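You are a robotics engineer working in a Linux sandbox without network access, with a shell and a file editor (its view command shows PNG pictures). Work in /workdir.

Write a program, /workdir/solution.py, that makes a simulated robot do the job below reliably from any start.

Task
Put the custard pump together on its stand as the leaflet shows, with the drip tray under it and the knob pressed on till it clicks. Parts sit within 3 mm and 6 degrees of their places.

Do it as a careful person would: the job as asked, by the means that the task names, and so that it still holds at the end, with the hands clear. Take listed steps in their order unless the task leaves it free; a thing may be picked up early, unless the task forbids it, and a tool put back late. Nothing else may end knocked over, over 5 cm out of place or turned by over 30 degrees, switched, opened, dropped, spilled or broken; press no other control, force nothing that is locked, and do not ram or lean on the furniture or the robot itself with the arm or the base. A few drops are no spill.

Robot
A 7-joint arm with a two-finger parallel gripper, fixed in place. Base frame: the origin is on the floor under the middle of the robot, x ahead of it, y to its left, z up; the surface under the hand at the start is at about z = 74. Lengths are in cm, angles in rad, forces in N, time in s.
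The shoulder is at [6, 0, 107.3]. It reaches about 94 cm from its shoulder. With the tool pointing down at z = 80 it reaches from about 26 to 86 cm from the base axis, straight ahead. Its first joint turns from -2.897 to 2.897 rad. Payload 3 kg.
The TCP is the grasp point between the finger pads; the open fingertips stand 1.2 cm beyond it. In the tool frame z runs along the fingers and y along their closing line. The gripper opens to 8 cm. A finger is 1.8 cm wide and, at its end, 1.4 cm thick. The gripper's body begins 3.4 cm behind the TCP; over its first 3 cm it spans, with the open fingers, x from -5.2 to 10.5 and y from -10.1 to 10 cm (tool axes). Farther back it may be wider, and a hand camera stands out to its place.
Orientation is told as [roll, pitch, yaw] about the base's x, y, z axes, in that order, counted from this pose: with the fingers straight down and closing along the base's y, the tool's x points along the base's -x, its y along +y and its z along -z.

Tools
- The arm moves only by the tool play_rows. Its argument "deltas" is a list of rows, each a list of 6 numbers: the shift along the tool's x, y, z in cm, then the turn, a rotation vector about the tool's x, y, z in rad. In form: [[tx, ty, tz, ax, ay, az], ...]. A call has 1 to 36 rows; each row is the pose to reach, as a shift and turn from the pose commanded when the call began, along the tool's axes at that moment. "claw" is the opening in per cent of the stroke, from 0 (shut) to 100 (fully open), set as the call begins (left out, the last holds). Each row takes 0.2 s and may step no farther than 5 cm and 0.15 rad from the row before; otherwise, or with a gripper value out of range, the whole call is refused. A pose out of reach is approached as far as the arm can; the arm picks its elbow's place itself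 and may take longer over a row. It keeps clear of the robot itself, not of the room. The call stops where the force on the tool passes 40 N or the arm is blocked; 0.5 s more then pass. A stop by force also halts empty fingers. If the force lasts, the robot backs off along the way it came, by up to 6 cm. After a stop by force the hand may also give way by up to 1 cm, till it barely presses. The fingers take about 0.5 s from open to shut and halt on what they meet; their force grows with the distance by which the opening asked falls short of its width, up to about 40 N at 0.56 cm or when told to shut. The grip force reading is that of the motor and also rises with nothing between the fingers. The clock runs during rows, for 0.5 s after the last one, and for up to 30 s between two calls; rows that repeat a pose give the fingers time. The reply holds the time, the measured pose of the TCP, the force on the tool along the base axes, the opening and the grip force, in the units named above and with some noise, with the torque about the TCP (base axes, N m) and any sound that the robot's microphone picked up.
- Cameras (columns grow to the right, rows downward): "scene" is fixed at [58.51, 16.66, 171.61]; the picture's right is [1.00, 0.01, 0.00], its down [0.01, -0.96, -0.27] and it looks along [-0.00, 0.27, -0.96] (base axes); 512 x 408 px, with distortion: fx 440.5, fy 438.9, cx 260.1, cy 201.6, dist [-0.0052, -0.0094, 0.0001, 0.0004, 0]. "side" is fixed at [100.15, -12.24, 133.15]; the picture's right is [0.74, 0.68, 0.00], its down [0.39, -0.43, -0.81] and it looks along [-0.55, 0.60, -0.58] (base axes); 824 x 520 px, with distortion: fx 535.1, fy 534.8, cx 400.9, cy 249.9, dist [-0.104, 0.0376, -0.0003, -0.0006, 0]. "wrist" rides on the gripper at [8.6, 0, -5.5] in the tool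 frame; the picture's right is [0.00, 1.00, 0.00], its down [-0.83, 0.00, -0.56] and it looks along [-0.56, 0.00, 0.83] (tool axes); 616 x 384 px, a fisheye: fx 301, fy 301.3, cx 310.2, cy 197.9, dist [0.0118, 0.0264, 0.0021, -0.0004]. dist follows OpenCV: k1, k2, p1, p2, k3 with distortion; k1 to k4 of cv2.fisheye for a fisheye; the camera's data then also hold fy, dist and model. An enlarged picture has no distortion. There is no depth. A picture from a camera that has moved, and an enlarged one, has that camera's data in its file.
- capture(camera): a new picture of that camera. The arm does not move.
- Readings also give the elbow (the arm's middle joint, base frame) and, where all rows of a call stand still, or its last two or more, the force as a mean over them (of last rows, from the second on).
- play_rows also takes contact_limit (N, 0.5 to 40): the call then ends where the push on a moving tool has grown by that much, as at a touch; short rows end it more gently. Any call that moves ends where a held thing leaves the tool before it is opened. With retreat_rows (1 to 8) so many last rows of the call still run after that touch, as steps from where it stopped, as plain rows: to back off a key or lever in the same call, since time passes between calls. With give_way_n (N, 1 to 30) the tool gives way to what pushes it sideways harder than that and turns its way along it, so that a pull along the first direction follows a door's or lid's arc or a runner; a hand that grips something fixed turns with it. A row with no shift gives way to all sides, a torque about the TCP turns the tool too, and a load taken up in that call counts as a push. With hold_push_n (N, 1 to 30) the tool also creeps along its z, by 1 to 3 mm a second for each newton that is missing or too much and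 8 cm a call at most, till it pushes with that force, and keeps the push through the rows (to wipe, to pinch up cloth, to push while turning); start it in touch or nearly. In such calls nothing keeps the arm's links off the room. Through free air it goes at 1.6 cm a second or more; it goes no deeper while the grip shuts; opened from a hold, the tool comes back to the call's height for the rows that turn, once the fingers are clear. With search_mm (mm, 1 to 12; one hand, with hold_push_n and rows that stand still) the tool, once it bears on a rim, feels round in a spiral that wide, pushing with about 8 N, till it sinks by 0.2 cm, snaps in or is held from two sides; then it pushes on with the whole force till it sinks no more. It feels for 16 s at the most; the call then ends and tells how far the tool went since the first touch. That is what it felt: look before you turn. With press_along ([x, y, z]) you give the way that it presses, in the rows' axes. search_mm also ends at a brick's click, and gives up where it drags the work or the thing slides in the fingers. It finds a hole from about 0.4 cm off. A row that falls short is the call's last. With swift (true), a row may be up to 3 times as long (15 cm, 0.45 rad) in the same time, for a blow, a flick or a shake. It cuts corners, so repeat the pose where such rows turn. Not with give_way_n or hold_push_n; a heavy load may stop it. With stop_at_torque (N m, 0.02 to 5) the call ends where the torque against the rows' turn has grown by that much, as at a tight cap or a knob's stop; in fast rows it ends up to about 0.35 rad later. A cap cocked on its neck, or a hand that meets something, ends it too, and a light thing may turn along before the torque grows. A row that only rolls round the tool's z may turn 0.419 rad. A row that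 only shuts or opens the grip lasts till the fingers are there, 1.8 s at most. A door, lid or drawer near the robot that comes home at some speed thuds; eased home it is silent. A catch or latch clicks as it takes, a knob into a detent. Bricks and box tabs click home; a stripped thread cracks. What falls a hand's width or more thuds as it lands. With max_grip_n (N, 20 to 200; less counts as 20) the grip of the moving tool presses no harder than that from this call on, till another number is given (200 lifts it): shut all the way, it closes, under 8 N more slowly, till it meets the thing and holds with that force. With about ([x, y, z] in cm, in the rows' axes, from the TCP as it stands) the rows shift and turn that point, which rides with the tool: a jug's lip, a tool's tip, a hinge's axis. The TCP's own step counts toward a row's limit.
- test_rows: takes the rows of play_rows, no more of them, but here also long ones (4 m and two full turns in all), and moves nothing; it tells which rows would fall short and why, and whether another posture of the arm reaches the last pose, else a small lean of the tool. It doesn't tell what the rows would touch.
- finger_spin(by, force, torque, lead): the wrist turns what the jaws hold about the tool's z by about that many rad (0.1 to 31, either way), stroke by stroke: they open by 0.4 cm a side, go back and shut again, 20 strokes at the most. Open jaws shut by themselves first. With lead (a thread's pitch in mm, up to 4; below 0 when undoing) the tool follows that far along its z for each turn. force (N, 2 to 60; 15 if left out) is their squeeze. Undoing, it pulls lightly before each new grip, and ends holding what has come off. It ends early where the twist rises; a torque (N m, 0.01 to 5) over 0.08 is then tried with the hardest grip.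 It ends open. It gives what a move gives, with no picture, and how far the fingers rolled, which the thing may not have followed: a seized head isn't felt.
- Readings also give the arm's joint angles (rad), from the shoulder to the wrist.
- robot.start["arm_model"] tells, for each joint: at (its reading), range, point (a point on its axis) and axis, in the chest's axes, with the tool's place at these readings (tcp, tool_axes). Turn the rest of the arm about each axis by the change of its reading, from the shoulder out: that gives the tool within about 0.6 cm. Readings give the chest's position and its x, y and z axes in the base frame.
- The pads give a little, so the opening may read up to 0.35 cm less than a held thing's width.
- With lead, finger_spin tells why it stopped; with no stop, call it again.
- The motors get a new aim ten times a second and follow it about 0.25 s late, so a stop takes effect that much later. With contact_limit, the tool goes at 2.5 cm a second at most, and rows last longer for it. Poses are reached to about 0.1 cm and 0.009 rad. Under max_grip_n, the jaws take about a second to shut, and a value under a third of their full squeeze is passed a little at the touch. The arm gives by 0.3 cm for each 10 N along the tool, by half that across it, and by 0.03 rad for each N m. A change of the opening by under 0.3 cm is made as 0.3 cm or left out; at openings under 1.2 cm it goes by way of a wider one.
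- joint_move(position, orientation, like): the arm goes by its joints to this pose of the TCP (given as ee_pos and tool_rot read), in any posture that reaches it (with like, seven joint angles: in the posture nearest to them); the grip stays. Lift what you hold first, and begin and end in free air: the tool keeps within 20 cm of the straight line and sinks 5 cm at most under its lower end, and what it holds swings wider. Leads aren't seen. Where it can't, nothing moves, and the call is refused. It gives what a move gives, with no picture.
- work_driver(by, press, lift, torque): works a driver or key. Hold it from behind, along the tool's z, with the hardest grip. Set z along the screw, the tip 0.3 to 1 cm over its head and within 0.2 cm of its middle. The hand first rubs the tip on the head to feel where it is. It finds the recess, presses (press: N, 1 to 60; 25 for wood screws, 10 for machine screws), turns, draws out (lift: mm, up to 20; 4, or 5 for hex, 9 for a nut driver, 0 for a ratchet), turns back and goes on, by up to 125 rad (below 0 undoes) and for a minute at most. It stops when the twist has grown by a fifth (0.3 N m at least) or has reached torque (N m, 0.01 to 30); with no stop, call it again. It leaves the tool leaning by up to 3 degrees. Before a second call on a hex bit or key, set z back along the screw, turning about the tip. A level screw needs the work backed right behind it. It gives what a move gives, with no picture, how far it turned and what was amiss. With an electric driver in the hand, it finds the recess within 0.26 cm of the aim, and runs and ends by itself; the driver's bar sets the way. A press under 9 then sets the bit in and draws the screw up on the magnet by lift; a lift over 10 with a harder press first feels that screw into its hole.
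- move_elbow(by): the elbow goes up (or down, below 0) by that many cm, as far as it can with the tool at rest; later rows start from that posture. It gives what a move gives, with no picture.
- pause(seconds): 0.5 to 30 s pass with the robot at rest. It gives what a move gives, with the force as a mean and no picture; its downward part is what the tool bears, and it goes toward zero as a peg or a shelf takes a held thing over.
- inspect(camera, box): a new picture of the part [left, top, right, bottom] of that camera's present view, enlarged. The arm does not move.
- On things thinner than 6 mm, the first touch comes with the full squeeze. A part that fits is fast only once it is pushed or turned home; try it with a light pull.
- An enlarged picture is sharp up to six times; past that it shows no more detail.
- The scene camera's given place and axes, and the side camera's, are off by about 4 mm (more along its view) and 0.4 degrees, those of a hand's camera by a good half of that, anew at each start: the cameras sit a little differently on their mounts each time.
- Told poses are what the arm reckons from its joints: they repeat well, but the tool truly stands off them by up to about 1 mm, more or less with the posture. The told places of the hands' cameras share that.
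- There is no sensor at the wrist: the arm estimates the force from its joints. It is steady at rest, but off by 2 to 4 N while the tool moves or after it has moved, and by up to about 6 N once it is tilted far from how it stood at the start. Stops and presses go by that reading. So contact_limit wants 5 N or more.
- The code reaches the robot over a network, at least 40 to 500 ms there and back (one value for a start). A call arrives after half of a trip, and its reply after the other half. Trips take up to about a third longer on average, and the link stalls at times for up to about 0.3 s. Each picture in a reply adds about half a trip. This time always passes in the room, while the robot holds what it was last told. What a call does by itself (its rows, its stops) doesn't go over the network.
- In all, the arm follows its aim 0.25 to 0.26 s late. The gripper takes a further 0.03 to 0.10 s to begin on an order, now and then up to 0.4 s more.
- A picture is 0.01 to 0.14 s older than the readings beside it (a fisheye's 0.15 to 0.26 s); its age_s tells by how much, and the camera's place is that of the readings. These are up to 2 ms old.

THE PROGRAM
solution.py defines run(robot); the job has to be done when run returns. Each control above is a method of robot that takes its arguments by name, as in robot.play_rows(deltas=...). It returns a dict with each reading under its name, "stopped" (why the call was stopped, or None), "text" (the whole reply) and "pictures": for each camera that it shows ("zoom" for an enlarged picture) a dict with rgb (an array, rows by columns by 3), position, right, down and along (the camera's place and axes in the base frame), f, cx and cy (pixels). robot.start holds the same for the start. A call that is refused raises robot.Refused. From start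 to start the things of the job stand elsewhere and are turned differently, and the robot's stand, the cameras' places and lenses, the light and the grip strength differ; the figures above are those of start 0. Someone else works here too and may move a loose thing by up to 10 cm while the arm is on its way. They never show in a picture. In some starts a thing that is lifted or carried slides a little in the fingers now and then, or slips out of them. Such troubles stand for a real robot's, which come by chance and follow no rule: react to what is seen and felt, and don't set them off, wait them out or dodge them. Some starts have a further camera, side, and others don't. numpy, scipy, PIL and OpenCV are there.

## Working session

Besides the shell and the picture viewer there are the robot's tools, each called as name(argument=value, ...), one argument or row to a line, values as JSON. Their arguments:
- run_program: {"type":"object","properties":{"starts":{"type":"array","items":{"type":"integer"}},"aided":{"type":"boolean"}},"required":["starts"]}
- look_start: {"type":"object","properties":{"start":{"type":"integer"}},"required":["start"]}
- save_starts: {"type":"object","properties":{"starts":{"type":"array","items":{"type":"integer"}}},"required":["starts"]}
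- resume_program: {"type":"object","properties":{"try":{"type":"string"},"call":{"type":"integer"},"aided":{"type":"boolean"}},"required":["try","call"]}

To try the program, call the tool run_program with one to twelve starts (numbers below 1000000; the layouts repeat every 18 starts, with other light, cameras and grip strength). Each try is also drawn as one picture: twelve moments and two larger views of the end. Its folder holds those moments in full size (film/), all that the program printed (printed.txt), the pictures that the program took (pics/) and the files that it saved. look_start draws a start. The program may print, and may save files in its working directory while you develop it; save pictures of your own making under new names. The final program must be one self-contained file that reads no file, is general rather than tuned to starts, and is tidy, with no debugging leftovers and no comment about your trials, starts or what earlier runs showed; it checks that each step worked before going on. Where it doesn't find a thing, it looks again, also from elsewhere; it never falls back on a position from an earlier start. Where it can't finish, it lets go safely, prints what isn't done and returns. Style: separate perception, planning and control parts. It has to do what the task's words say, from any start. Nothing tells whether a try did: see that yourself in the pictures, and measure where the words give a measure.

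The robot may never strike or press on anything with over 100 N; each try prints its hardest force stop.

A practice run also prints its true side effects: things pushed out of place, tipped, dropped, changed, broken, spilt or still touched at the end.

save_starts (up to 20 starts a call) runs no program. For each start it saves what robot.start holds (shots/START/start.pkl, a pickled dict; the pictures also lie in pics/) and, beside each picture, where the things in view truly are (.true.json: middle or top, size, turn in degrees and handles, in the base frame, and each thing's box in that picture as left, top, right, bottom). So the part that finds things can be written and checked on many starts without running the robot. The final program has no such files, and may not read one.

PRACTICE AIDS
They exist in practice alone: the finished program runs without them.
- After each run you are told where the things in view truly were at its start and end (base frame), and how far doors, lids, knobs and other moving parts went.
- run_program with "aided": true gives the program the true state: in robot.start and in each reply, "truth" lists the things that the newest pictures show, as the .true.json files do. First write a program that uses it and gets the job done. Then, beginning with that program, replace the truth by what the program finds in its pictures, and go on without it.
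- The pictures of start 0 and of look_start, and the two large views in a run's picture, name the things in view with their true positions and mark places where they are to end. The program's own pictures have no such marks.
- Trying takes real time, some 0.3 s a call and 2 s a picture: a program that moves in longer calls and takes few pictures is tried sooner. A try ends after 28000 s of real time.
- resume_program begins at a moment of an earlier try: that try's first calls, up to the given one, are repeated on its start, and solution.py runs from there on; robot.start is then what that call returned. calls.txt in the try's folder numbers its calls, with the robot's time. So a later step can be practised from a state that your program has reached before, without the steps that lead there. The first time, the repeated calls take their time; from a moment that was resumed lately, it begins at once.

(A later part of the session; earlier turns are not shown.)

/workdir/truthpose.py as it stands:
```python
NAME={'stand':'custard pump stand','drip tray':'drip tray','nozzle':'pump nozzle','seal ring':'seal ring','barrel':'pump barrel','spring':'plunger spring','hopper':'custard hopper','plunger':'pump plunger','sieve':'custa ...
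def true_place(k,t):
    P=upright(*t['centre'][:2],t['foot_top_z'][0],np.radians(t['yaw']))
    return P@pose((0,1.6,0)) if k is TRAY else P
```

```bash
cd /workdir && cat src/d_view.py src/e_fit.py src/f_find.py
```

```text
# ======================================================================================
# Perception: pictures and fitting shapes to their edges
# ======================================================================================

class View:
    """A picture with its camera. `mount` corrects the told camera pose, in the camera's axes."""

    def __init__(self, picture, mount=None):
        self.rgb = np.ascontiguousarray(picture["rgb"][..., :3])
        self.size = np.array(self.rgb.shape[1::-1])
        self.gain = float(np.clip(130 / (np.percentile(self.rgb[::8, ::8], 70) + 1), 1, 3))
        axes = np.column_stack([picture[name] for name in ("right", "down", "along")])
        self.told = pose(picture["position"], Rotation.from_matrix(axes).as_matrix())
        self.camera = self.told if mount is None else self.told @ mount
        self.focal = np.array([picture["f"], picture.get("fy", picture["f"])])
        self.middle = np.array([picture["cx"], picture["cy"]])
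        self.lens = picture.get("model")
        self.dist = picture.get("dist")
        self._slopes = {}

    @property
    def eye(self):
        return self.camera[:3, 3]

    def pixels(self, local):
        """Pixels of points given in the camera's axes."""
        flat = local[..., :2] / np.maximum(local[..., 2:], 1e-3)
        squared = np.sum(flat ** 2, axis=-1, keepdims=True)
        if self.lens == "fisheye":
            angle = np.arctan(np.sqrt(squared))
            bent = angle * (1 + sum(k * angle ** (2 * n + 2) for n, k in enumerate(self.dist)))
            flat = flat * bent / np.maximum(np.sqrt(squared), 1e-9)
        elif self.lens:
            k1, k2, p1, p2, k3 = self.dist
            squared = np.minimum(squared, 1.5)
            skew = np.array([p2, p1])
            flat = (flat * (1 + squared * (k1 + squared * (k2 + squared * k3)) + 2 * (flat @ skew)[..., None])
                    + skew * squared)
        return flat * self.focal + self.middle

    def project(self, points):
        return self.pixels(carry(inverse(self.camera), points))

    def shows(self, pixels, margin=2):
        return np.all((pixels >= margin) & (pixels <= self.size - 1 - margin), axis=-1)

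    def scale(self, point):
        """Pixels per cm at a point."""
        return self.focal[0] / max(carry(inverse(self.camera), point)[2], 1.0)

    def softened(self, blur):
        """The picture blurred and, where it is dim, brightened."""
        return cv2.GaussianBlur(np.float32(self.rgb) * self.gain, (0, 0), blur)

    def slopes(self, blur):
        """The colour gradient's second moments (xx, xy, yy) at each pixel."""
        blur = max(0.8, round(blur * 2) / 2)
        if blur not in self._slopes:
            soft = self.softened(blur)
            across = cv2.Sobel(soft, -1, 1, 0, scale=blur * 2.5 / 8)
            down = cv2.Sobel(soft, -1, 0, 1, scale=blur * 2.5 / 8)
            self._slopes[blur] = np.dstack([(across * across).mean(axis=2), (across * down).mean(axis=2),
                                            (down * down).mean(axis=2)])
        return self._slopes[blur]


def sample(image, pixels):
    """Image values at fractional pixels, given as a 2-D array of pairs."""
    pixels = np.float32(pixels)
    return cv2.remap(image, pixels[..., 0], pixels[..., 1], cv2.INTER_LINEAR, borderMode=cv2.BORDER_REPLICATE)


def hidden(points, eye, shape, depth=14.0):
    """Which points the shape hides from the eye."""
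    steps = np.concatenate([np.arange(0.06, 1.0, 0.05), np.arange(1.0, depth, 0.12)])
    return shape.contains(points[:, None] + unit(eye - points)[:, None] * steps[:, None]).any(axis=1)


class Tracing:
    """The edges of a shape that one view shows, at a supposed pose of the shape."""

    def __init__(self, view, shape, place, screens=None, count=260):
        self.view = view
        eye = carry(inverse(place), view.eye)
        finest = 2.0 / view.scale(place[:3, 3])
        spacing = max(len(skeleton(shape)) * 0.35 / count, finest)
        for _ in range(2):
            points, directions = shape.edges(eye, spacing)
            shown = view.shows(view.project(carry(place, points)), 4)
            shown[shown] = ~hidden(points[shown], eye, shape)
            if screens is not None and shown.any():
                shown[shown] = ~hidden(carry(place, points[shown]), view.eye, screens, 25.0)
            self.points, self.directions, self.share = points[shown], directions[shown], shown.mean()
            if len(self.points) > 0.6 * count or spacing < 1.3 * finest:
                break
            spacing = max(spacing * max(len(self.points) / count, 0.15), finest)

    def pixels(self, place):
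        return self.view.project(carry(place, self.points))

    def normals(self, place):
        along = unit(self.view.project(carry(place, self.points + 0.01 * self.directions)) - self.pixels(place))
        return along[:, ::-1] * [1, -1]

    def agreement(self, place, others, blur):
        """For each of the other poses, the mean sign of a matching edge under the traced points."""
        if not len(self.points):
            return np.zeros(len(others))
        across, down = np.float32(self.normals(place)).T
        to_camera = inverse(self.view.camera) @ others
        local = self.points @ to_camera[:, :3, :3].transpose(0, 2, 1) + to_camera[:, None, :3, 3]
        xx, xy, yy = np.moveaxis(sample(self.view.slopes(blur), self.view.pixels(local)), -1, 0)
        strength = np.sqrt(xx + yy + 1e-6)
        aligned = (xx * across ** 2 + 2 * xy * across * down + yy * down ** 2) / strength ** 2
        return np.mean((aligned ** 4 - 0.27) * strength / (strength + 12), axis=1)

    def nearest_edges(self, place, reach):
        """Pixels, normals and weights of the best edge within reach of each traced point."""
        pixels, normals = self.pixels(place), self.normals(place)
        steps = np.arange(-np.ceil(reach) - 2, np.ceil(reach) + 2.1, 0.5)
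        lines = pixels[:, None] + steps[:, None] * normals[:, None]
        soft = self.view.softened(0.7)
        beside = normals[:, None, ::-1] * [1, -1]
        colours = np.mean([sample(soft, lines + side * beside) for side in (-2, -1, 0, 1, 2)], axis=0)
        slope = np.sqrt(np.mean((colours[:, 4:] - colours[:, :-4]) ** 2, axis=2))
        before, here, after = slope[:, :-2], slope[:, 1:-1], slope[:, 2:]
        steps = steps[3:-3]
        merit = np.where((here >= before) & (here > after), np.sqrt(here), 0) * np.exp(-(steps / reach) ** 2)
        best = (np.arange(len(pixels)), merit.argmax(axis=1))
        curve = np.minimum(before[best] - 2 * here[best] + after[best], -1e-6)
        offset = steps[best[1]] + np.clip(0.25 * (before[best] - after[best]) / curve, -0.5, 0.5)
        strength = np.where(merit[best] > 0, np.maximum(here[best] - 1.5, 0), 0)
        return pixels + offset[:, None] * normals, normals, strength / (strength + 6)


@dataclass
class Match:
    place: np.ndarray
    score: float


def nudged(place, frame, motion):
    """The pose after a small shift and turn (six numbers) in the axes of `frame`."""
    return frame @ pose(motion[:3], turn(motion[3:])) @ inverse(frame) @ place


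def edge_errors(pixels, edges, reach):
    """Robust residuals of pixels against what `nearest_edges` found, and their weights."""
    found, normals, weights = edges
    errors = np.sum((pixels - found) * normals, axis=1)
    return errors, weights / (1 + (errors / (0.4 * reach)) ** 2)


def polish(view, shape, start, slack, frame, screens=None, reach=6.0, expected=None):
    """Slides a shape onto the picture's edges. `slack` is the spread allowed to each of its six motions."""
    slack = np.maximum(slack, 1e-6)
    expected = start if expected is None else expected
    place, tracing = start, None
    for stage, span in enumerate(np.maximum(reach * 0.62 ** np.arange(6), 2.0)):
        if stage % 2 == 0:
            tracing = Tracing(view, shape, place, screens)
        if len(tracing.points) < 12:
            return Match(place, 0.0)
        edges = tracing.nearest_edges(place, span)
        for _ in range(3):
            pixels = tracing.pixels(place)
            errors, weights = edge_errors(pixels, edges, span)
            slopes = np.column_stack([np.sum((tracing.pixels(nudged(place, frame, 1e-4 * motion)) - pixels)
                                             * edges[1], axis=1) / 1e-4 for motion in np.eye(6)]) * slack
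            weights = weights * 25 / len(pixels) / (0.4 * span) ** 2
            moved = inverse(frame) @ place @ inverse(expected) @ frame
            strain = np.clip(np.r_[moved[:3, 3], turn_vector(moved)] / slack, -30, 30)
            step = np.linalg.solve((slopes.T * weights) @ slopes + np.eye(6), -(slopes.T * weights) @ errors - strain)
            place = nudged(place, frame, step * slack)
    blur = np.clip(view.scale(place[:3, 3]) / 40, 1.0, 2.0)
    return Match(place, float(tracing.agreement(place, place[None], blur)[0]))


def scan(view, shape, guesses, directions, span, screens=None, keep=3):
    """Tries each guess on a grid of shifts along two directions; gives the best poses and the grid's step."""
    scale = view.scale(guesses[0][:3, 3])
    count = int(np.clip(span * scale / 1.5, 2, 18 if len(guesses) < 4 else 9))
    steps = np.linspace(-span, span, 2 * count + 1)
    shifts = np.array(list(itertools.product(steps, steps))) @ np.array(directions)
    step = span / count * scale
    found = []
    for guess in guesses:
        others = np.repeat(guess[None], len(shifts), axis=0)
        others[:, :3, 3] += shifts
        scores = Tracing(view, shape, guess, screens, count=140).agreement(guess, others, max(0.6 * step, 1.0))
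        for _ in range(2):
            best = scores.argmax()
            found.append(Match(others[best], float(scores[best])))
            scores[np.linalg.norm(shifts - shifts[best], axis=1) < 2.5 * span / count] = -1
    return sorted(found, key=lambda match: -match.score)[:keep], step


def locate(view, shape, guesses, span, slack, screens=None, pivot=None):
    """The best pose of a shape near the guesses, which may be off by `span` along the table."""
    found, step = scan(view, shape, guesses, np.eye(3)[:2], span, screens)
    return max((polish(view, shape, match.place, slack, pose(carry(match.place, np.zeros(3) if pivot is None else pivot)),
                       screens, 2 + 1.5 * step) for match in found), key=lambda match: match.score)


def spun(place, turns):
    return [place @ upright(0, 0, 0, 2 * np.pi * index / turns) for index in range(turns)]


def calibrate(pictures, shape, places, screens, level):
    """The hand camera's mount and the true pose of a round thing, from its views from several sides.

    The last number tells by how much the views still disagree.
    """
    start = pose([*np.median([place[:2, 3] for place in places], axis=0), level], places[0][:3, :3])
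    spread = np.r_[np.full(3, 0.25), np.full(3, 0.004), 2.0, 2.0, 0.08, 0.004, np.full(3 * len(pictures), 0.035)]

    def unpack(values):
        return (pose(values[:3], turn(values[3:6])),
                [shifted(start, values[6:9] + wobble) for wobble in values[10:].reshape(-1, 3)])

    values, mount = np.zeros(len(spread)), np.eye(4)
    for reach in (5.0, 3.0, 2.0, 2.0):
        tracings = [Tracing(View(picture, mount), shape, place, screen)
                    for picture, place, screen in zip(pictures, places, screens)]
        edges = [tracing.nearest_edges(place, reach) for tracing, place in zip(tracings, places)]

        def residuals(scaled):
            trial, spots = unpack(scaled * spread)
            errors = [scaled]
            for tracing, (found, normals, weights), spot in zip(tracings, edges, spots):
                local = carry(inverse(tracing.view.told @ trial) @ spot, tracing.points * (1 + scaled[9] * spread[9]))
                error = np.sum((tracing.view.pixels(local) - found) * normals, axis=1)
                errors.append(0.3 * weights * np.arcsinh(error / 0.7))
            return np.concatenate(errors)

        values = least_squares(residuals, values, max_nfev=30).x
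        mount, places = unpack(values * spread)
    return mount, shifted(start, (values * spread)[6:9]), np.abs((values * spread)[10:]).max()

# ======================================================================================
# Perception: finding things anywhere on the table
# ======================================================================================

def ramp(values, low, high):
    return np.clip((values - low) / (high - low), 0, 1)


def colour_maps(rgb, grey):
    """For each pixel, how far it is of each colour, given the table's grey."""
    red, green, blue = np.moveaxis((np.float32(rgb) + 6) / (np.float32(grey) + 6), -1, 0)
    light = (red + green + blue) / 3
    redder, warmer, bluer = (red - green) / (red + green), (green - blue) / (green + blue), (blue - red) / (blue + red)
    plain = ramp(np.maximum(np.abs(redder), np.abs(warmer)), 0.17, 0.09)
    return {"blue": ramp(bluer, 0.05, 0.14) * ramp(warmer, 0.0, -0.04),
            "red": ramp(redder, 0.22, 0.36) * ramp(warmer - redder, 0.05, -0.1),
            "green": ramp(redder, -0.08, -0.2) * ramp(warmer, 0.04, 0.12),
            "yellow": ramp(warmer, 0.1, 0.25) * ramp(redder, 0.21, 0.15) * ramp(redder, -0.08, -0.02),
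            "brown": ramp(warmer, 0.05, 0.15) * ramp(redder, 0.09, 0.16) * ramp(redder, 0.42, 0.34) * ramp(light, 1.15, 0.95),
            "white": ramp(light, 1.12, 1.35) * plain,
            "dark": ramp(light, 0.68, 0.42) * ramp(np.maximum(np.abs(red - green), np.abs(green - blue)), 0.2, 0.12),
            "": np.zeros_like(light)}


class Overview:
    """One view of the table, laid out as a map round a centre."""

    CELL = 0.2

    def __init__(self, view, centre, radius, grey=None):
        self.view, self.open = view, np.ones(view.rgb.shape[:2], np.float32)
        steps = np.arange(-radius, radius, self.CELL)
        self.grid = np.dstack([*np.meshgrid(steps, steps), np.zeros((len(steps), len(steps)))]) + centre
        self.grey = self._table_grey() if grey is None else grey
        self.colours = colour_maps(view.rgb, self.grey)

    def _table_grey(self):
        pixels = self.view.project(self.grid[::4, ::4])
        shown = self.view.shows(pixels)
        colours = sample(self.view.rgb, pixels)[shown] if shown.any() else self.view.rgb[0]
        spread = np.ptp(np.float32(colours), axis=1) / (colours.max(axis=1) + 1.0)
        return np.median(colours[spread <= np.median(spread)], axis=0)

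    def cover(self, shape, place):
        """Leaves the outline of a known thing out of later searches."""
        local = carry(inverse(self.view.camera) @ place, skeleton(shape))
        if np.sum(local[:, 2] > 1) > 2:
            cv2.fillConvexPoly(self.open, cv2.convexHull(np.int32(self.view.pixels(local[local[:, 2] > 1]))), 0)

    def cover_balls(self, balls):
        for ball in balls:
            centre = np.int32(self.view.project(ball[:3])).tolist()
            cv2.circle(self.open, centre, int(ball[3] * self.view.scale(ball[:3])) + 1, 0, -1)

    def _disc(self, inner, outer):
        steps = np.arange(-np.ceil(outer / self.CELL), np.ceil(outer / self.CELL) + 1) * self.CELL
        across, along = np.meshgrid(steps, steps)
        radius = np.hypot(across, along)
        band = ramp(radius, inner - self.CELL, inner) * ramp(radius, outer + self.CELL / 2, outer - self.CELL / 2)
        return np.float32(band / band.sum()), np.arctan2(along, across)

    def likeness(self, look, lift=0.0):
        """For each cell, how far the colours and edges there are those of `look`."""
        pixels = self.view.project(self.grid + (look.height + lift) * UP)
        shown = sample(self.open, pixels) * self.view.shows(pixels)
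        colour = sample(self.colours[look.colour], pixels) * shown
        beyond = look.outer * (1.65 if look.turns > 8 else 1.0) + 0.7
        score = (cv2.filter2D(colour, -1, self._disc(look.inner, look.outer)[0])
                 - cv2.filter2D(colour, -1, self._disc(beyond, beyond + 0.9)[0]))
        if look.rim:
            flat = cv2.GaussianBlur(np.float32(sample(self.view.rgb, pixels)), (0, 0), 0.8)
            across, along = cv2.Sobel(flat, -1, 1, 0, scale=0.25), cv2.Sobel(flat, -1, 0, 1, scale=0.25)
            energy = (across ** 2 + along ** 2).mean(axis=2) + 60
            band, angle = self._disc(look.rim - 0.1, look.rim + 0.15)
            roundness = sum(cv2.filter2D(moment.mean(axis=2) / energy * shown, -1, band * wave(2 * angle))
                            for moment, wave in ((across ** 2 - along ** 2, np.cos), (2 * across * along, np.sin)))
            score += 0.8 * roundness * (ramp(score, 0.0, 0.25) if look.colour else 1)
        return score * self.view.shows(pixels)

    def spots(self, look, count, lift=0.0):
        """The likeliest places for a look, as (likeness, point)."""
        score = self.likeness(look, lift)
        size = 2 * int(max(look.outer, 1.5) / self.CELL) + 1
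        peaks = (score > 0.2) & (score >= cv2.dilate(score, np.ones((size, size), np.uint8)))
        return sorted(zip(score[peaks], self.grid[peaks] + lift * UP), key=lambda spot: -spot[0])[:count]

    def find(self, kind, count=3, lift=0.0):
        """Upright places where the kind may stand, best first, scored by colour and edges."""
        matches = []
        for likeness, point in self.spots(kind.look, count, lift):
            turns = kind.look.turns if kind.look.turns > 8 else 1
            slack = np.array([1, 1, 0, 0, 0, 0.2 * (turns > 1)])
            match = locate(self.view, kind.shape, spun(upright(*point), turns), 2.6 if turns > 1 else 0.5, slack)
            matches.append(Match(match.place, 0.5 * likeness + match.score))
        return sorted(matches, key=lambda match: -match.score)

    def find_leaflet(self, near):
        """The leaflet that faces the robot's side of the table from behind the point `near`."""
        width, length = LEAFLET_SIZE
        foot, side = np.linspace(-0.48, 0.48, 25) * width, np.linspace(0.03, 0.6, 7) * length
        border = np.r_[np.c_[foot, 0 * foot], np.c_[0 * side - width / 2, side], np.c_[0 * side + width / 2, side]]
        inward = np.r_[np.tile([0, 1], (25, 1)), np.tile([1, 0], (7, 1)), np.tile([-1, 0], (7, 1))]
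        face = LEAFLET.members[0][1]
        inside, outside = (carry(face, np.c_[border + sign * inward, np.zeros(len(border))]) for sign in (0.9, -0.9))
        white = cv2.GaussianBlur(self.colours["white"], (0, 0), 0.5 * self.view.scale(near))
        offsets = np.array([(x, y, 0) for x in np.arange(-24, 24.1, 1.2) for y in np.arange(5, 45, 0.7)])
        best = Match(np.eye(4), -1.0)
        for yaw in heading(near) - np.pi / 2 + np.radians(np.arange(-70, 71, 3)):
            frame = upright(*near, yaw)
            pixels = [self.view.project(carry(frame, offsets[:, None] + points)) for points in (inside, outside)]
            shown = self.view.shows(pixels[0]) & self.view.shows(pixels[1])
            scores = np.mean((sample(white, pixels[0]) - sample(white, pixels[1])) * shown, axis=1)
            if scores.max() > best.score:
                best = Match(frame @ pose(offsets[scores.argmax()]), float(scores.max()))
        refined = polish(self.view, LEAFLET, best.place, np.array([1, 1, 0, 0, 0, 0.05]), best.place)
        return Match(refined.place, best.score)
```

```bash
cd /workdir && cat src/g_table.py src/h_eyes.py src/m_arm.py
```

```text
# ======================================================================================
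# What is known of the table
# ======================================================================================

@dataclass
class Load:
    """A part in the hand, with its pose in the tool's axes and how the hand camera last saw it there."""

    kind: Kind
    place: np.ndarray
    seen: Match = None

    def shape(self):
        """The part's shape; a soft one is squashed between the pads."""
        if not self.kind.hold.squeeze_to:
            return self.kind.shape
        squash = np.diag([1, self.kind.hold.squeeze_to / 2 / self.kind.shape.radius, 1, 1])
        spin = pose(rotation=self.place[:3, :3])
        return Built((self.kind.shape, spin.T @ squash @ spin))

    def balls(self):
        points = carry(self.place, skeleton(self.kind.shape))
        return np.c_[points, np.full(len(points), 0.05)]


@dataclass
class Table:
    """The table's height, each thing's place, the parts fitted so far and what else stands there."""

    level: float
    places: dict
    fitted: list
    others: list

    def solids(self, without=()):
        return [(kind.shape, place) for kind, place in self.places.items() if kind not in without] + self.others

    def centre(self):
        return self.places[STAND][:3, 3]

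    def loose(self):
        return [kind for kind in STEPS if kind in self.places and kind not in self.fitted]

    def base_of(self, kind):
        """The kind that a part is put on or in."""
        return next(other for other in (STAND, *STEPS) if other.name == kind.seat.onto)

    def seat(self, kind):
        """The part's place in the finished pump."""
        stand, base = self.places[STAND], self.base_of(kind)
        if kind is TRAY:
            return stand @ pose((HOLE[0], HOLE[1], kind.seat.height))
        x, y = self.places[base][:2, 3] if base in self.fitted else carry(stand, HOLE)[:2]
        return upright(x, y, stand[2, 3] + kind.seat.height)

    def at_step(self, kind):
        """The table as it will be when this part's turn has come."""
        earlier = list(STEPS[:STEPS.index(kind)])
        seats = {part: self.seat(part) for part in earlier if part not in self.fitted}
        return Table(self.level, self.places | seats, earlier, self.others)

    def with_place(self, kind, place):
        return Table(self.level, self.places | {kind: place}, self.fitted, self.others)

    def without(self, kind):
        return Table(self.level, {other: place for other, place in self.places.items() if other is not kind},
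                     self.fitted, self.others)

    def shift(self, shift):
        self.level += shift[2]
        self.places = {kind: shifted(place, shift) for kind, place in self.places.items()}
        self.others = [(shape, shifted(place, shift)) for shape, place in self.others]

    def move_stand(self, place):
        """The fitted parts go along with the stand."""
        motion = place @ inverse(self.places[STAND])
        for kind in (STAND, *self.fitted):
            self.places[kind] = motion @ self.places[kind]


# ======================================================================================
# Perception: taking pictures and measuring single things
# ======================================================================================

class Eyes:
    """The cameras, with the corrections found for their mounts."""

    def __init__(self, robot, arm):
        self.robot, self.arm = robot, arm
        self.lenses = robot.start["pictures"]
        self.mounts = {camera: np.eye(4) for camera in self.lenses}
        self.fixed = [camera for camera in ("scene", "side") if camera in self.lenses]
        self.on_tool = inverse(arm.tool) @ View(self.lenses["wrist"]).told

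    def lens(self, camera, tool=None):
        """A view without a fresh picture, for working out what a camera would show."""
        view = View(self.lenses[camera], self.mounts[camera])
        if camera == "wrist":
            view.camera = (self.arm.tool if tool is None else tool) @ self.on_tool @ self.mounts[camera]
        return view

    def wide(self, camera):
        return View(self.robot.capture(camera=camera)["pictures"][camera], self.mounts[camera])

    def picture_of(self, camera, points, margin):
        """An enlarged picture of points, with a margin in cm round them."""
        lens = self.lens(camera)
        pixels = np.clip(lens.project(points), 0, lens.size)
        low, high = pixels.min(axis=0), pixels.max(axis=0)
        half = np.clip((high - low).max() / 2 + margin * lens.scale(np.mean(points, axis=0)), 24, lens.size.min() / 2)
        middle = np.clip((low + high) / 2, half, lens.size - half)
        box = np.int32(np.r_[middle - half, middle + half]).tolist()
        return self.robot.inspect(camera=camera, box=box)["pictures"]["zoom"]

    def close(self, camera, shape, place, margin):
        return View(self.picture_of(camera, carry(place, skeleton(shape)), margin), self.mounts[camera])

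    def realign(self, camera, shift):
        """Corrects a fixed camera whose findings were off by a shift."""
        view = self.lens(camera)
        self.mounts[camera] = inverse(view.told) @ shifted(view.camera, shift)

    def overview(self, camera, centre, radius, solids):
        """A fresh map of the table without what the robot and the known solids hide."""
        overview, tool = Overview(self.wide(camera), centre, radius), self.arm.tool
        if camera != "wrist":
            overview.cover_balls(np.vstack([Posture(tool[None]).balls()[0], placed(hand_balls(STROKE), tool[None])[0]]))
        for shape, place in solids + finger_screens(self.arm.width, tool):
            overview.cover(shape, place)
        return overview

    def find(self, camera, overview, kind, before=None):
        """Where the kind stands, or None. A new place has to hold up in an enlarged picture."""
        matches = [match for match in overview.find(kind) if match.score > 0.7 * kind.look.least]
        if matches and before is not None and same_place(kind, matches[0].place, before):
            return before
        confirmed = []
        for match in matches:
            if match.score > matches[0].score - 0.2 or not confirmed:
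                view = self.close(camera, kind.shape, match.place, 2.5)
                near = Overview(view, match.place[:3, 3], 4 + 2 * kind.look.outer, overview.grey)
                least = max([kind.look.least] + [found.score for rival in rivals_of(kind) for found in near.find(rival, 1)
                                                 if gap(found.place, match.place)[0] < 2.5])
                confirmed += [found for found in near.find(kind, 1) if found.score > least]
        return max(confirmed, key=lambda match: match.score).place if confirmed else None

    def find_in_holder(self, camera, holder):
        """The plunger's place in either of the holder's pockets, or None."""
        places = [place @ pose(POCKET) for place in spun(holder, 2)]
        view = View(self.picture_of(camera, np.vstack([carry(place, skeleton(PLUNGER.shape)) for place in places]), 1.5),
                    self.mounts[camera])
        best = max((measure_standing(view, PLUNGER, place, 0.3, Built((HOLDER.shape, place @ pose(-POCKET))))
                    for place in places), key=lambda match: match.score)
        return upright(*best.place[:3, 3], heading(best.place[:3, 3] - holder[:3, 3])) if best.score > 0.15 else None

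    def screens(self, view, solids, point):
        """Those of the solids and fingers that may hide something near a point from a view."""
        ray = point + np.outer(np.arange(0, 25, 1.5), unit(view.eye - point))
        near = [(shape, place) for shape, place in solids + finger_screens(self.arm.width, self.arm.tool)
                if shape.distance(carry(inverse(place), ray)).min() < 7.5]
        return Built(*near) if near else None


def rivals_of(kind):
    """The other kinds that it could be taken for."""
    return [other for other in (*STEPS, TARTLET) if other is not kind and other.look.colour == kind.look.colour
            and abs(other.look.outer - kind.look.outer) < 1.5]


def same_place(kind, first, second):
    distance, angle = gap(first, second)
    return distance < 0.9 and lean(second) < 0.2 and (kind is not TRAY or angle < 0.1)


def turns_of(kind, place):
    """The poses to try for a thing whose turn about its axis shows but is not known."""
    return spun(place, 8) if kind is SPRING else [place]


def measure_standing(view, kind, place, span, screens):
    """Fits a thing that stands upright near a place."""
    turning = 0.4 if kind is SPRING else 0.1 * (kind.look.turns > 1)
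    return locate(view, kind.shape, turns_of(kind, place), span, np.array([1, 1, 0.03, 0, 0, turning]), screens)


def measure_held(view, load, tool, screens):
    """Fits a part in the hand, which may have slid along the pads or swung between them."""
    start, shape = tool @ (load.place if load.seen is None else load.seen.place), load.shape()
    near = polish(view, shape, start, np.array([0.1, 0.1, 0.1, 0.01, 0.012, 0.004]), tool, screens, 12.0)
    if load.seen is None or near.score > 0.85 * load.seen.score:
        return near
    sags = (0, -0.06, 0.06) if load.kind is HOPPER else (0,)
    guesses = [nudged(start, tool, np.array([0, 0, 0.6, sag, swing, 0]))
               for sag in sags for swing in (0, -0.12, 0.12, -0.3, 0.3, -0.5, 0.5)]
    found, step = scan(view, shape, guesses, tool[:3, [0, 2]].T, 1.4, screens, keep=4)
    far = max((polish(view, shape, match.place, np.array([0.4, 0.15, 0.4, 0.05, 0.1, 0.03]), tool, screens,
                      2 + 1.5 * step) for match in found), key=lambda match: match.score)
    return far if far.score > near.score + 0.03 else near


def measure_seated(view, kind, seat, screens):
    """Fits a part that is at its seat or has stuck on the way there."""
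    if kind is TRAY:
        found, step = scan(view, kind.shape, [seat], seat[:3, :2].T, 1.0, screens)
        slack = np.array([0.3, 0.3, 0.3, 0.06, 0.06, 0.05])
    else:
        leaning = 0.1 if kind is PLUNGER else 0.0
        guesses = [nudged(place, seat, np.array([0, 0, 0, x, y, 0])) for place in turns_of(kind, seat)
                   for x, y in itertools.product(np.arange(-leaning, leaning + 0.01, 0.02), repeat=2)]
        places = np.array([shifted(guess, rise * UP) for guess in guesses for rise in np.arange(-0.2, kind.seat.travel + 0.5, 0.08)])
        scores = np.concatenate([Tracing(view, kind.shape, group[0], screens).agreement(group[0], group, 3.0)
                                 for group in np.split(places, len(turns_of(kind, seat)))])
        found, step = [Match(places[scores.argmax()], 0.0), Match(seat, 0.0)], 4.0
        slack = np.array([0.08, 0.08, 0.3, 0.04, 0.04, 0.4 * (kind is SPRING)])
    return max((polish(view, kind.shape, match.place, slack, pose(match.place[:3, 3]), screens, 2 + 1.5 * step)
                for match in found), key=lambda match: match.score)


# ======================================================================================
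# Control: the arm and its gripper
# ======================================================================================

class Arm:
    """Moves the tool through poses given in the base frame."""

    ROW_TURN = 0.1
    ROWS = 28

    def __init__(self, robot):
        self.robot, self.opening = robot, STROKE
        self._note(robot.start)
        self.aim = self.tool

    def _note(self, reply):
        self.reply, self.width = reply, reply["gripper_width"]
        self.tool = pose(reply["ee_pos"], Rotation.from_euler("xyz", reply["tool_rot"]).as_matrix() @ DOWNWARD)

    def play(self, tools, **options):
        """Plays one row for each pose; tells whether the last was reached without a stop."""
        rows = [np.r_[step[:3, 3], turn_vector(step)].tolist() for step in inverse(self.aim) @ np.array(tools)]
        self._note(self.robot.play_rows(deltas=rows, **options))
        distance, angle = gap(tools[-1], self.tool)
        arrived = not self.reply["stopped"] and "out of reach" not in self.reply["text"] and distance < 1.0 and angle < 0.06
        self.aim = tools[-1] if arrived else self.tool
        return arrived

    def follow(self, tools, stride=3.5, **options):
        """Goes through the poses at `stride` a row, easing in and out; False if something stopped it."""
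        tools = [self.aim, *tools]
        sizes = [max(distance / stride, angle / self.ROW_TURN, 1e-6) for distance, angle in map(gap, tools, tools[1:])]
        marks = np.r_[0, np.cumsum(sizes)]
        ends = np.linspace(0, marks[-1], int(marks[-1] / self.ROWS) + 2)
        for begin, end in zip(ends, ends[1:]):
            count = int(end - begin) + (3 if stride > 1 else 1)
            speeds = np.minimum(np.minimum(np.arange(1, count + 1), np.arange(count, 0, -1)), 3 if stride > 1 else 1)
            spots = np.interp(begin + (end - begin) * np.cumsum(speeds) / speeds.sum(), marks, np.arange(len(marks)))
            indices = np.minimum(np.int32(spots), len(tools) - 2)
            rows = [blend(tools[index], tools[index + 1], spot - index) for index, spot in zip(indices, spots)]
            if not self.play(rows + rows[-1:], **options):
                return False
        return True

    def move(self, tools, stride=3.5):
        if not self.follow(tools, stride):
            raise Trouble(f"the arm stopped on its way ({self.reply['stopped'] or 'out of reach'})")

    def feel(self, goal, stride=0.45, limit=7):
        """Moves slowly toward a pose until it is there or held up; tells the distance still to go."""
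        left = np.inf
        while not self.follow([goal], stride, contact_limit=limit):
            before, left = left, gap(self.tool, goal)[0]
            if left < 0.12 or before - left < 0.12:
                return left
        return 0.0

    def rise(self, height, stride=1.5):
        self.move(within_reach([shifted(self.aim, height * UP)], min(0.8, Posture(self.aim[None]).spare[0])), stride)

    def set_opening(self, opening):
        self.opening = opening
        self.play([self.aim], claw=100 * opening / STROKE)

    def grip(self, opening):
        """Shuts the fingers; a soft part, which is not squeezed fully, gets time to spring back."""
        self.play([self.aim] * (6 if opening else 1), claw=100 * opening / STROKE)
        self.opening = self.width

    def press(self, force, **options):
        """Pushes straight down with a force, where the tool is."""
        self.play([self.aim] * 10, hold_push_n=force, press_along=(-self.aim[2, :3]).tolist(), **options)
        self.aim = self.tool

    def swing(self, tools):
        """Goes along the poses by the joints, in short moves that each end with the elbow on top."""
        joints = Posture(np.array([self.aim, *tools])).joints
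        bent = np.r_[0, np.cumsum(np.abs(np.diff(joints[:, 1:6], axis=0)).max(axis=1))]
        stops = np.searchsorted(bent, np.linspace(0, bent[-1], int(bent[-1] / 0.45) + 2)[1:-1])
        drifted = [0] if abs(self.reply["joint angles"][2]) > 0.45 else []
        done = 0
        for index in [*drifted, *stops, len(tools)]:
            goal = tools[index - 1] if index else self.aim
            try:
                self._note(self.robot.joint_move(
                    position=goal[:3, 3].tolist(), like=joints[index].tolist(),
                    orientation=Rotation.from_matrix(goal[:3, :3] @ DOWNWARD).as_euler("xyz").tolist()))
                self.aim = self.tool
            except self.robot.Refused:
                self.move([*tools[done:index], goal])
            if self.reply["stopped"]:
                raise Trouble(f"the arm stopped on its way ({self.reply['stopped']})")
            done = index
```

```bash
cd /workdir && cat src/k_plan.py; cat debug_tail.py; cat L build.sh mkexp.sh
```

```text
# ======================================================================================
# Planning: clearances, routes, grasps and ways into the seats
# ======================================================================================

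AMPLE = 2.5
HOVER = 4.0
LOOK_HEIGHT = 7.0
AWKWARD = 18.0
TILTS = np.radians([0, 10, -10, 18, -18, 26, -26, 34, -34, 42, -42, 48, -48])
TRAY_WAYS = [[(0, -7.6, HOVER), (0, -7.6, 0.03), (0, 0.08, 0.03)]] + [
    [(x, y, height + HOVER), (x, y, height), (0, -0.7, height), (0, -0.7, 0.03), (0, 0.08, 0.03)]
    for x, y, height in ((0, -7.2, 1.6), (0, -7.2, 3.0), (7, -0.7, 1.2), (-7, -0.7, 1.2), (7, -0.7, 3.0), (-7, -0.7, 3.0))]


@dataclass
class Choice:
    """Tool poses to pass through, and how awkward they are."""

    cost: float
    tools: np.ndarray = None


def gaps(balls, solids, level):
    """For the table and each solid, and for each pose, the least gap that the balls leave."""
    centres, radii = balls[..., :3], balls[..., 3]
    least = [(centres[..., 2] - radii).min(axis=1) - level]
    for shape, place in solids:
        middle, half = bounds(shape)
        local = carry(inverse(place), centres)
        near = np.all(np.abs(local - middle) < half + (radii + AMPLE)[..., None], axis=-1)
        room = np.full(radii.shape, AMPLE)
        room[near] = shape.distance(local[near]) - radii[near]
        least.append(room.min(axis=1))
    return np.minimum(least, AMPLE)


def robot_gaps(table, tools, opening, load=None):
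    hand = hand_balls(round(opening, 1))
    balls = [placed(hand if load is None else np.vstack([hand, load.balls()]), tools),
             Posture(tools).balls() + [0, 0, 0, 1.0]]
    return gaps(np.concatenate(balls, axis=1), table.solids(), table.level)


def strain(tools):
    """How hard each pose is on the arm; infinite where it cannot be taken."""
    posture = Posture(tools)
    roll, bend, twist = posture.joints[:, 4:].T
    possible = ((posture.spare > 0.3) & (posture.spare < 46) & (np.abs(roll) < 1.1) & (bend > -0.4)
                & (np.abs(twist - TWIST_MIDDLE) < TWIST_SPAN))
    cost = 0.6 * np.maximum(2.5 - posture.spare, 0) ** 2 + 2 * roll ** 2 + 0.1 * twist ** 2
    return np.where(possible, cost, np.inf)


def easiest(table, options, opening, load=None):
    """The least awkward of several options, each a series of tool poses."""
    options = np.array(options)
    costs = strain(options.reshape(-1, 4, 4)).reshape(options.shape[:2]).max(axis=1)
    options, costs = options[np.isfinite(costs)], costs[np.isfinite(costs)]
    if not len(options):
        return Choice(np.inf)
    room = robot_gaps(table, options.reshape(-1, 4, 4), opening, load).reshape(-1, *options.shape[:2]).min(axis=2)
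    costs = np.where(room.min(axis=0) >= 0, costs + np.sum(np.maximum(1.8 - room, 0) ** 2, axis=0), np.inf)
    return Choice(costs.min(), options[costs.argmin()])


def within_reach(tools, spare=0.8):
    """The poses, drawn toward the robot as far as needed."""
    tools = np.array(tools)
    for _ in range(4):
        lacking = np.maximum(spare - Posture(tools).spare, 0)[:, None]
        tools[:, :3, 3] -= lacking * unit((tools[:, :3, 3] - SHOULDER) * [1, 1, 0])
    return tools


def to_polar(tool):
    """Azimuth, radius, height, two angles of lean and the wrist's twist."""
    offset = tool[:3, 3] - SHOULDER
    local = turn(-heading(offset) * UP) @ tool[:3, :3]
    swing = turn_onto(-UP, local[:, 2])
    twist, joint = -heading(-(swing.T @ local)[:, 0]), Posture(tool[None]).joints[0, 6]
    return np.r_[heading(offset), np.hypot(*offset[:2]), tool[2, 3], turn_vector(swing)[:2],
                 joint + wrap(twist - joint)]


def from_polar(values):
    azimuth, radius, height, lean_x, lean_y, twist = values
    spin = turn(azimuth * UP)
    return pose(SHOULDER * [1, 1, 0] + spin @ [radius, 0, height],
                spin @ turn([lean_x, lean_y, 0]) @ tool_rotation(-twist))


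def route(table, start, goal, opening, load=None):
    """Three legs of tool poses from start to goal: up as far as needed, round the robot's axis, and down."""
    first, last = to_polar(start), to_polar(goal)
    spare = min(0.8, *Posture(np.array([start, goal])).spare)
    best = Choice(np.inf)
    for detour, rise, pull in sorted((rise + pull, rise, pull) for rise in np.arange(0, 33, 2.5) for pull in (0, 8, 18)):
        if 0.4 * detour >= best.cost:
            break
        high = [np.r_[end[0], max(end[1] - pull, min(end[1], 38)), max(first[2], last[2]) + rise, end[3:]]
                for end in (first, last)]
        knots = np.array([first, *high, last])
        counts = np.int32(np.linalg.norm(np.diff(knots, axis=0) * [70, 1, 1, 14, 14, 14], axis=1) / 1.8) + 1
        tools = within_reach([start] + [from_polar(near + share * (far - near))
                                        for near, far, count in zip(knots, knots[1:], counts)
                                        for share in np.arange(1, count + 1) / count], spare)
        room = robot_gaps(table, tools, opening, load)
        cost = 0.4 * detour + np.sum((AMPLE - room[1:]) ** 2)
        if np.all(room >= np.minimum(room[:, :1], 0) - 0.05) and cost < best.cost:
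            best = Choice(cost, np.split(tools[1:], np.cumsum(counts)[:2]))
    if best.tools is None:
        raise Trouble("there is no clear route for the arm")
    return best.tools


def parking_poses(table, eye, start):
    """High poses beside the work from which the arm hides little of it from an eye, best first."""
    centre = table.centre()
    points = np.array([centre + (x, y, 0) for x in range(-36, 37, 6) for y in range(-36, 37, 6)
                       if np.hypot(x, y) < 37 and 40 < np.linalg.norm((centre + (x, y, 0) - SHOULDER)[:2]) < 88])
    azimuths = heading(centre - SHOULDER) + np.array([-1.0, -0.7, -0.35, 0, 0.35, 0.7, 1.0])
    tools = np.array([from_polar([azimuth, radius, table.level + 32, 0, 0, 0]) for azimuth in azimuths for radius in (32, 42)])
    balls, rays = Posture(tools).balls(), unit(points - eye)
    offsets = balls[:, :, None, :3] - eye
    hides = np.linalg.norm(offsets - dot(offsets, rays) * rays, axis=-1) < balls[:, :, 3:] + 6
    costs = hides.any(axis=1).mean(axis=1) + 0.001 * np.linalg.norm(tools[:, :3, 3] - start[:3, 3], axis=1)
    first = tools[costs.argmin()]
    return first, tools[np.argmin(costs + (np.linalg.norm(tools[:, :3, 3] - first[:3, 3], axis=1) < 25))]


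def lookouts(table):
    """Poses from which the hand camera looks down on the table, part by part."""
    azimuth = heading(table.centre() - SHOULDER)
    return [from_polar([azimuth + aside, 48, table.level + 32, 0, 0, 0]) for aside in (0, 0.4, -0.4)]


def calibration_poses(table, kind):
    """Poses that show a thing to the hand camera from all round and in several parts of its picture."""
    over = table.places[kind][:3, 3] + (LOOK_HEIGHT + 4) * UP
    azimuth = heading(over - SHOULDER)
    views = ((1.2, 0, 0), (0, 0, 0), (0, 0, 10), (0, 0, -10), (0, -0.45, 0), (-1.6, 0, 0), (-3.1, 0, 0))
    return [easiest(table, [[pose(over + lift * UP, tool_rotation(azimuth - twist, tilt)) @ pose((0, aside, 0))]
                            for lift in (0, 3, 6, 10)], STROKE) for twist, tilt, aside in views]


def grip_of(kind, tilt, flip):
    """The tool's pose in a part's axes. It leans about the pads' outer end, which reaches no deeper for it."""
    pivot = 0.7
    rise = (FINGERTIP - pivot) * np.cos(tilt) + FINGER_HALF_WIDTH * abs(np.sin(tilt)) - FINGERTIP
    rotation = tool_rotation(np.pi / 2 * (kind is TRAY) + flip, tilt)
    return pose(kind.hold.point + rise * UP, rotation) @ pose(-pivot * UP)


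def alike(kind, place):
    """The poses in which a part would fill the same room."""
    return [place] if kind is TRAY else spun(place, 24)


def along(tool, offsets, spacing=2.0):
    """The tool shifted through a series of offsets, with poses in between."""
    offsets = np.array(offsets, float)
    points = [offsets[0]] + [near + share * (far - near) for near, far in zip(offsets, offsets[1:])
                             for share in np.linspace(0, 1, int(np.linalg.norm(far - near) / spacing) + 2)[1:]]
    return np.array([shifted(tool, point) for point in points])


def way_in(table, load):
    """How to bring a held part into its seat: the tool's poses from the hover to the release."""
    kind, seat = load.kind, table.seat(load.kind)
    if kind is not TRAY:
        offsets = np.outer([kind.seat.travel + HOVER, kind.seat.drop], UP)
        return easiest(table, [along(goal @ inverse(load.place), offsets, 2.5) for goal in alike(kind, seat)],
                       kind.hold.opening)
    tool, best = seat @ inverse(load.place), Choice(np.inf)
    for rank, way in enumerate(TRAY_WAYS):
        offsets = np.array(way) @ seat[:3, :3].T
        tools = along(tool, offsets)
        around = table.without(STAND)
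        cost = 5 * (rank > 0) + rank / 2 + easiest(table, [tools], kind.hold.opening).cost + easiest(around, [tools], 0.0, load).cost
        if cost < best.cost:
            best = Choice(cost, np.array([shifted(tool, offset) for offset in offsets]))
    return best


def sighting_pose(table, load, opening, hover, lens_at, points):
    """A pose near the hover from which the hand camera sees the points past the held part."""
    back = -unit(hover[:3, 0] * [1, 1, 0])
    best = Choice(np.inf, hover)
    shifts = [away * back + aside * np.cross(UP, back) + lift * UP for away, aside, lift in
              itertools.product((0, 2, 4, 6, 8, 11, 15), (0, 5, -5, 10, -10, 15, -15), (0, 2.5, 5, 9, 13))]
    for shift in sorted(shifts, key=np.linalg.norm):
        tool, cost = shifted(hover, shift), 0.3 * np.linalg.norm(shift)
        if cost >= best.cost:
            break
        lens = lens_at(tool)
        screens = Built((load.kind.shape, tool @ load.place), *finger_screens(opening, tool))
        cost += 30 * np.mean(hidden(points, lens.eye, screens, 25.0) | ~lens.shows(lens.project(points), 8))
        if cost < best.cost and np.isfinite(easiest(table, [[tool]], opening, load).cost):
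            best = Choice(cost, tool)
    return best.tools


def way_down(table, load, spot):
    """How to stand a held part on the table at a spot."""
    return easiest(table, [along(goal @ inverse(load.place), np.outer([HOVER, 0], UP))
                           for goal in alike(load.kind, spot)], load.kind.hold.opening)


def grasp(table, kind, onward):
    """The best grasp of a loose part, from the look at it down; `onward` prices what follows with that load."""
    best, rest = Choice(np.inf), table.without(kind)
    offsets = np.outer([LOOK_HEIGHT, 0], UP)
    for tilt, flip in itertools.product(TILTS, (0, np.pi) if any(kind.hold.point[:2]) else (0,)):
        penalty = 14 * tilt ** 2 + 3 * abs(tilt)
        if penalty >= best.cost:
            break
        grip = grip_of(kind, tilt, flip)
        taking = easiest(table, [along(place @ grip, offsets, 2.5) for place in alike(kind, table.places[kind])],
                         kind.hold.opening)
        if penalty + taking.cost < best.cost:
            cost = penalty + taking.cost + onward(rest, Load(kind, inverse(grip))).cost
            best = min(best, Choice(cost, taking.tools), key=lambda choice: choice.cost)
    return best


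def free_spots(table, kind):
    """Places among the things on the table where a part could stand, nearest and roomiest first."""
    rest = table.without(kind)
    corners = np.vstack([carry(place, skeleton(shape)) for shape, place in rest.solids()])
    hull = cv2.convexHull(np.float32(corners[corners[:, 2] < table.level + 2.6, :2]))
    low, high = hull.min(axis=(0, 1)), hull.max(axis=(0, 1))
    radius = np.linalg.norm(bounds(kind.shape)[1][:2]) * 0.8
    points = np.array([(x, y, table.level) for x in np.arange(low[0], high[0], 2.5) for y in np.arange(low[1], high[1], 2.5)
                       if cv2.pointPolygonTest(hull, (float(x), float(y)), True) > 0.5 * radius + 1])
    room = np.min([shape.distance(carry(inverse(place), points + 0.7 * UP)) for shape, place in rest.solids()], axis=0)
    reach = np.linalg.norm((points - SHOULDER)[:, :2], axis=1)
    cost = (0.1 * np.linalg.norm(points - table.places[kind][:3, 3], axis=1) + np.maximum(radius + 7 - room, 0)
            + 0.5 * np.maximum(np.abs(reach - 60) - 12, 0))
    yaws = heading(table.seat(kind)[:, 0]) + np.array([0, 0.9, -0.9] if kind is TRAY else [0])
    middle = bounds(kind.shape)[0] * [1, 1, 0]
    return [upright(*points[index], yaw) @ pose(-middle) for index in np.argsort(cost)[:12]
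            if room[index] > radius + 1.5 for yaw in yaws]


def fitting_cost(table, kind):
    return grasp(table.at_step(kind), kind, way_in).cost


def graspable(table, kind):
    return np.isfinite(grasp(table, kind, lambda rest, load: Choice(0.0)).cost)


def set_aside(table, moved, for_kind):
    """A spot for one part that makes another (or itself) easy to fit, or None."""
    if graspable(table, moved):
        for spot in free_spots(table, moved):
            after = table.with_place(moved, spot)
            possible = fitting_cost(after, moved) < AWKWARD and (moved is for_kind or graspable(after, for_kind))
            if possible and np.isfinite(grasp(table, moved, lambda rest, load: way_down(rest, load, spot)).cost):
                return spot
    return None


def preparation(table, kind):
    """The part and spot of a move that should come before this part is fitted, or None."""
    for later in table.loose():
        then = table.at_step(later)
        for other in then.loose()[1:]:
            then = then.without(other)
        if later is not kind and not graspable(then, later) and (spot := set_aside(table, later, later)) is not None:
            return later, spot
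    if fitting_cost(table, kind) < AWKWARD:
        return None
    ends = [table.places[kind][:3, 3], table.seat(kind)[:3, 3]]
    for moved in sorted(table.loose(), key=lambda other: np.linalg.norm(ends - table.places[other][:3, 3], axis=1).min()):
        helps = moved is kind or graspable(table.without(moved), kind) and not graspable(table, kind)
        if (helps or fitting_cost(table.without(moved), kind) < AWKWARD) and (spot := set_aside(table, moved, kind)) is not None:
            return moved, spot
    return None


# ---------------- development only ----------------
import pickle, time, traceback, sys, os
np.set_printoptions(precision=2, suppress=True, linewidth=200)
_LOG = open('log.txt', 'w'); _print = print
def print(*a, **k): _print(*a, file=_LOG, flush=True)
TRUTH = {}
DATA = []
class Spy:
    def __init__(self, robot):
        self._r = robot; self.start = robot.start; self.Refused = robot.Refused; self.n = 0; self._t(robot.start)
    def _t(self, reply):
        for t in reply.get('truth') or []: TRUTH[t['name']] = t
    def __getattr__(self, name):
        def call(**kw):
            reply = getattr(self._r, name)(**kw); self.n += 1; self._t(reply)
            if name in ('capture', 'inspect'):
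                print('  #%d %s %s' % (self.n, name, kw['camera']))
            else:
                k = {a: (np.round(b, 2).tolist()) for a, b in kw.items() if a not in ('deltas', 'like', 'orientation', 'position')}
                extra = [l for l in reply['text'].split('\n') if l.split(':')[0] not in ('clock','ee_pos','tool_rot','wrist_force','wrist_torque','gripper_width','grasp_force','joint angles','elbow','chest position','chest axes','mean force',"joints allow a turn about the tool's z of")]
                print('  #%d %s[%d] %s t%.0f %s F%s w%.2f/%.0f q3=%.2f %s' % (self.n, name[:5], len(kw.get('deltas', [])), k or '', reply['clock'], reply['ee_pos'], reply['wrist_force'], reply['gripper_width'], reply['grasp_force'], reply['joint angles'][2], ' | '.join(extra).replace("the force on the tool changed by as much as was asked; the commanded pose now lies on the row's line, as far along as the tool got", 'CONTACT')))
            return reply
        return call
def off(kind, place):
    t = TRUTH.get(NAME.get(kind.name))
    if t is None: return ''
    mid, half = bounds(kind.shape); c = carry(place, [0, -1.6 * (kind is TRAY), t['size'][2] / 2])
    return 'err %s tilt %.1f/%s' % (c - t['centre'], np.degrees(lean(place)), t['tilt']) + (' yaw %.1f' % np.degrees(wrap(heading(place[:, 0]) - np.radians(t['yaw']))) if kind.look.turns > 8 else '')
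def shot(tag, view, shape, place, screens=None):
    im = view.rgb[:, :, ::-1].copy()
    for u in Tracing(view, shape, place, screens).pixels(place)[::2]:
        cv2.circle(im, tuple(np.int32(np.round(u * 16))), 14, (255, 0, 255), -1, cv2.LINE_AA, 4)
    cv2.putText(im, tag, (5, 22), 0, .7, (0, 255, 0), 2); cv2.imwrite('fit_%s.jpg' % tag.split(' ')[0], im)
def rec(fn, view, kind, screens, **k):
    names = {x.shape: x.name for x in (STAND, HOLDER, TARTLET) + STEPS}; names[LEAFLET] = 'leaflet'; names[UNDER_TARTLET] = 'under'
    scr = [(names.get(s) or (s.x, s.y, s.z), p) for s, p in screens.members] if screens else None
    DATA.append(dict(fn=fn, n=SPY.n, f=view.focal[0], mid=view.middle, mount=inverse(view.told) @ view.camera, kind=kind.name, screens=scr, truth=TRUTH.get(NAME.get(kind.name)), **k))
    pickle.dump(DATA, open('fits.pkl', 'wb'))
def wrap_fn(name, after):
    f = globals()[name]
    def g(*a, **k):
        r = f(*a, **k); after(r, *a, **k); return r
    globals()[name] = g
def wrap_m(cls, name):
    f = getattr(cls, name)
    def g(self, *a, **k):
        print('%s %s' % (name.upper(), ' '.join(x.name for x in a if isinstance(x, Kind))), '(after #%d)' % SPY.n)
        try: return f(self, *a, **k)
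        except Trouble as e:
            print('TROUBLE in', name, e); raise
    setattr(cls, name, g)
def _ms(m, view, kind, place, span, screens):
    rec('standing', view, kind, screens, place=place, span=span, out=m.place, score=m.score)
    print('   standing %s %.2f moved %s %s' % (kind.name, m.score, (m.place - place)[:3, 3], off(kind, m.place)))
    shot('%03d_%s %.2f' % (SPY.n, kind.name.split()[-1], m.score), view, kind.shape, m.place, screens)
def _mh(m, view, load, tool, screens):
    e = load.seen.score if load.seen else 0; ref = load.seen.place if load.seen else load.place
    rec('held', view, load.kind, screens, place=load.place, ref=ref, e=e, tool=tool, out=m.place, score=m.score)
    d = inverse(tool) @ m.place; c = np.array(load.kind.hold.point)
    print('   held %s %.2f/%.2f slid %s turn %s %s' % (load.kind.name, m.score, e, (d - ref)[:3, 3], np.degrees(turn_vector(d @ inverse(ref))), off(load.kind, m.place)), 'nom', off(load.kind, tool @ load.place).split('tilt')[0])
    shot('%03d_held_%s %.2f' % (SPY.n, load.kind.name.split()[-1], m.score), view, load.shape(), m.place, screens)
def _mse(m, view, kind, seat, screens):
    rec('seated', view, kind, screens, place=seat, out=m.place, score=m.score)
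    print('   seated %s %.2f off seat %s %s' % (kind.name, m.score, (inverse(seat) @ m.place)[:3, 3], off(kind, m.place)))
    shot('%03d_seat_%s %.2f' % (SPY.n, kind.name.split()[-1], m.score), view, kind.shape, m.place, screens)
wrap_fn('measure_seated', _mse)
wrap_fn('measure_standing', _ms); wrap_fn('measure_held', _mh)
wrap_fn('calibrate', lambda r, *a: print('   mount', r[0][:3, 3], np.degrees(turn_vector(r[0])), 'place', r[1][:3, 3], 'wobble %.3f' % r[2]))
for _n in ('calibrate', 'pick', 'put_aside', 'fit', 'press_knob', 'recover', 'tamp'): wrap_m(Job, _n)
_fit = Job.fit
def _fit2(self, kind):
    _fit(self, kind); t = TRUTH.get(NAME[kind.name])
    if t: print('   SEATED', kind.name, t['centre'], t['foot_top_z'], t['tilt'], 'stand', TRUTH[NAME['stand']]['centre'])
Job.fit = _fit2
_ofind = Overview.find
def _ofind2(self, kind, *a, **k):
    r = _ofind(self, kind, *a, **k)
    t = TRUTH.get(NAME.get(kind.name))
    print('   find', 'zoom' if self.view.lens is None else 'wide', kind.name, ' '.join('%.2f%s' % (m.score, ('@%.1f' % np.linalg.norm(carry(m.place, [0, -1.6 * (kind is TRAY), 0])[:2] - t['centre'][:2]) if t else '@%s' % m.place[:2, 3].round())) for m in r))
    return r
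Overview.find = _ofind2
_sv = Job.survey
def _sv2(self):
    print('SURVEY (after #%d)' % SPY.n); _sv(self)
    for k in (STAND,) + FINDING_ORDER:
        if k not in self.table.fitted: print('   placed', k.name, (self.table.places[k][:3, 3].round(1), off(k, self.table.places[k])) if k in self.table.places else 'MISSING')
Job.survey = _sv2
_run = run
def run(robot):
    global SPY
    SPY = Spy(robot); t0 = time.time()
    try: _run(SPY)
    except Exception: print(traceback.format_exc()); _print(traceback.format_exc().strip().split('\n')[-1])
    print('real time %.0f cpu %.0f' % (time.time() - t0, time.process_time()))
#!/bin/bash
# L run start [from-pattern]: short log
f=$(ls -d /workdir/runs/$1_start$2)/log.txt
grep -v "inspect\|capture\|^  #.*joint\[\|find wide\|find zoom\|placed\|^  File\|^    [ ~^a-z]" $f | cut -c1-${W:-150}
#!/bin/bash
cd /workdir
cat src/*.py > solution.py
if [ "$1" != final ]; then cat truthpose.py debug_tail.py >> solution.py; fi
python3 -c "import ast;ast.parse(open('solution.py').read())" && wc -l solution.py
#!/bin/bash
cd /workdir; cat src/*.py truthpose.py debug_tail.py > solution.py; cat >> solution.py <<F

$(cat $1)
F
python3 -c "import ast;ast.parse(open('solution.py').read())"
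```

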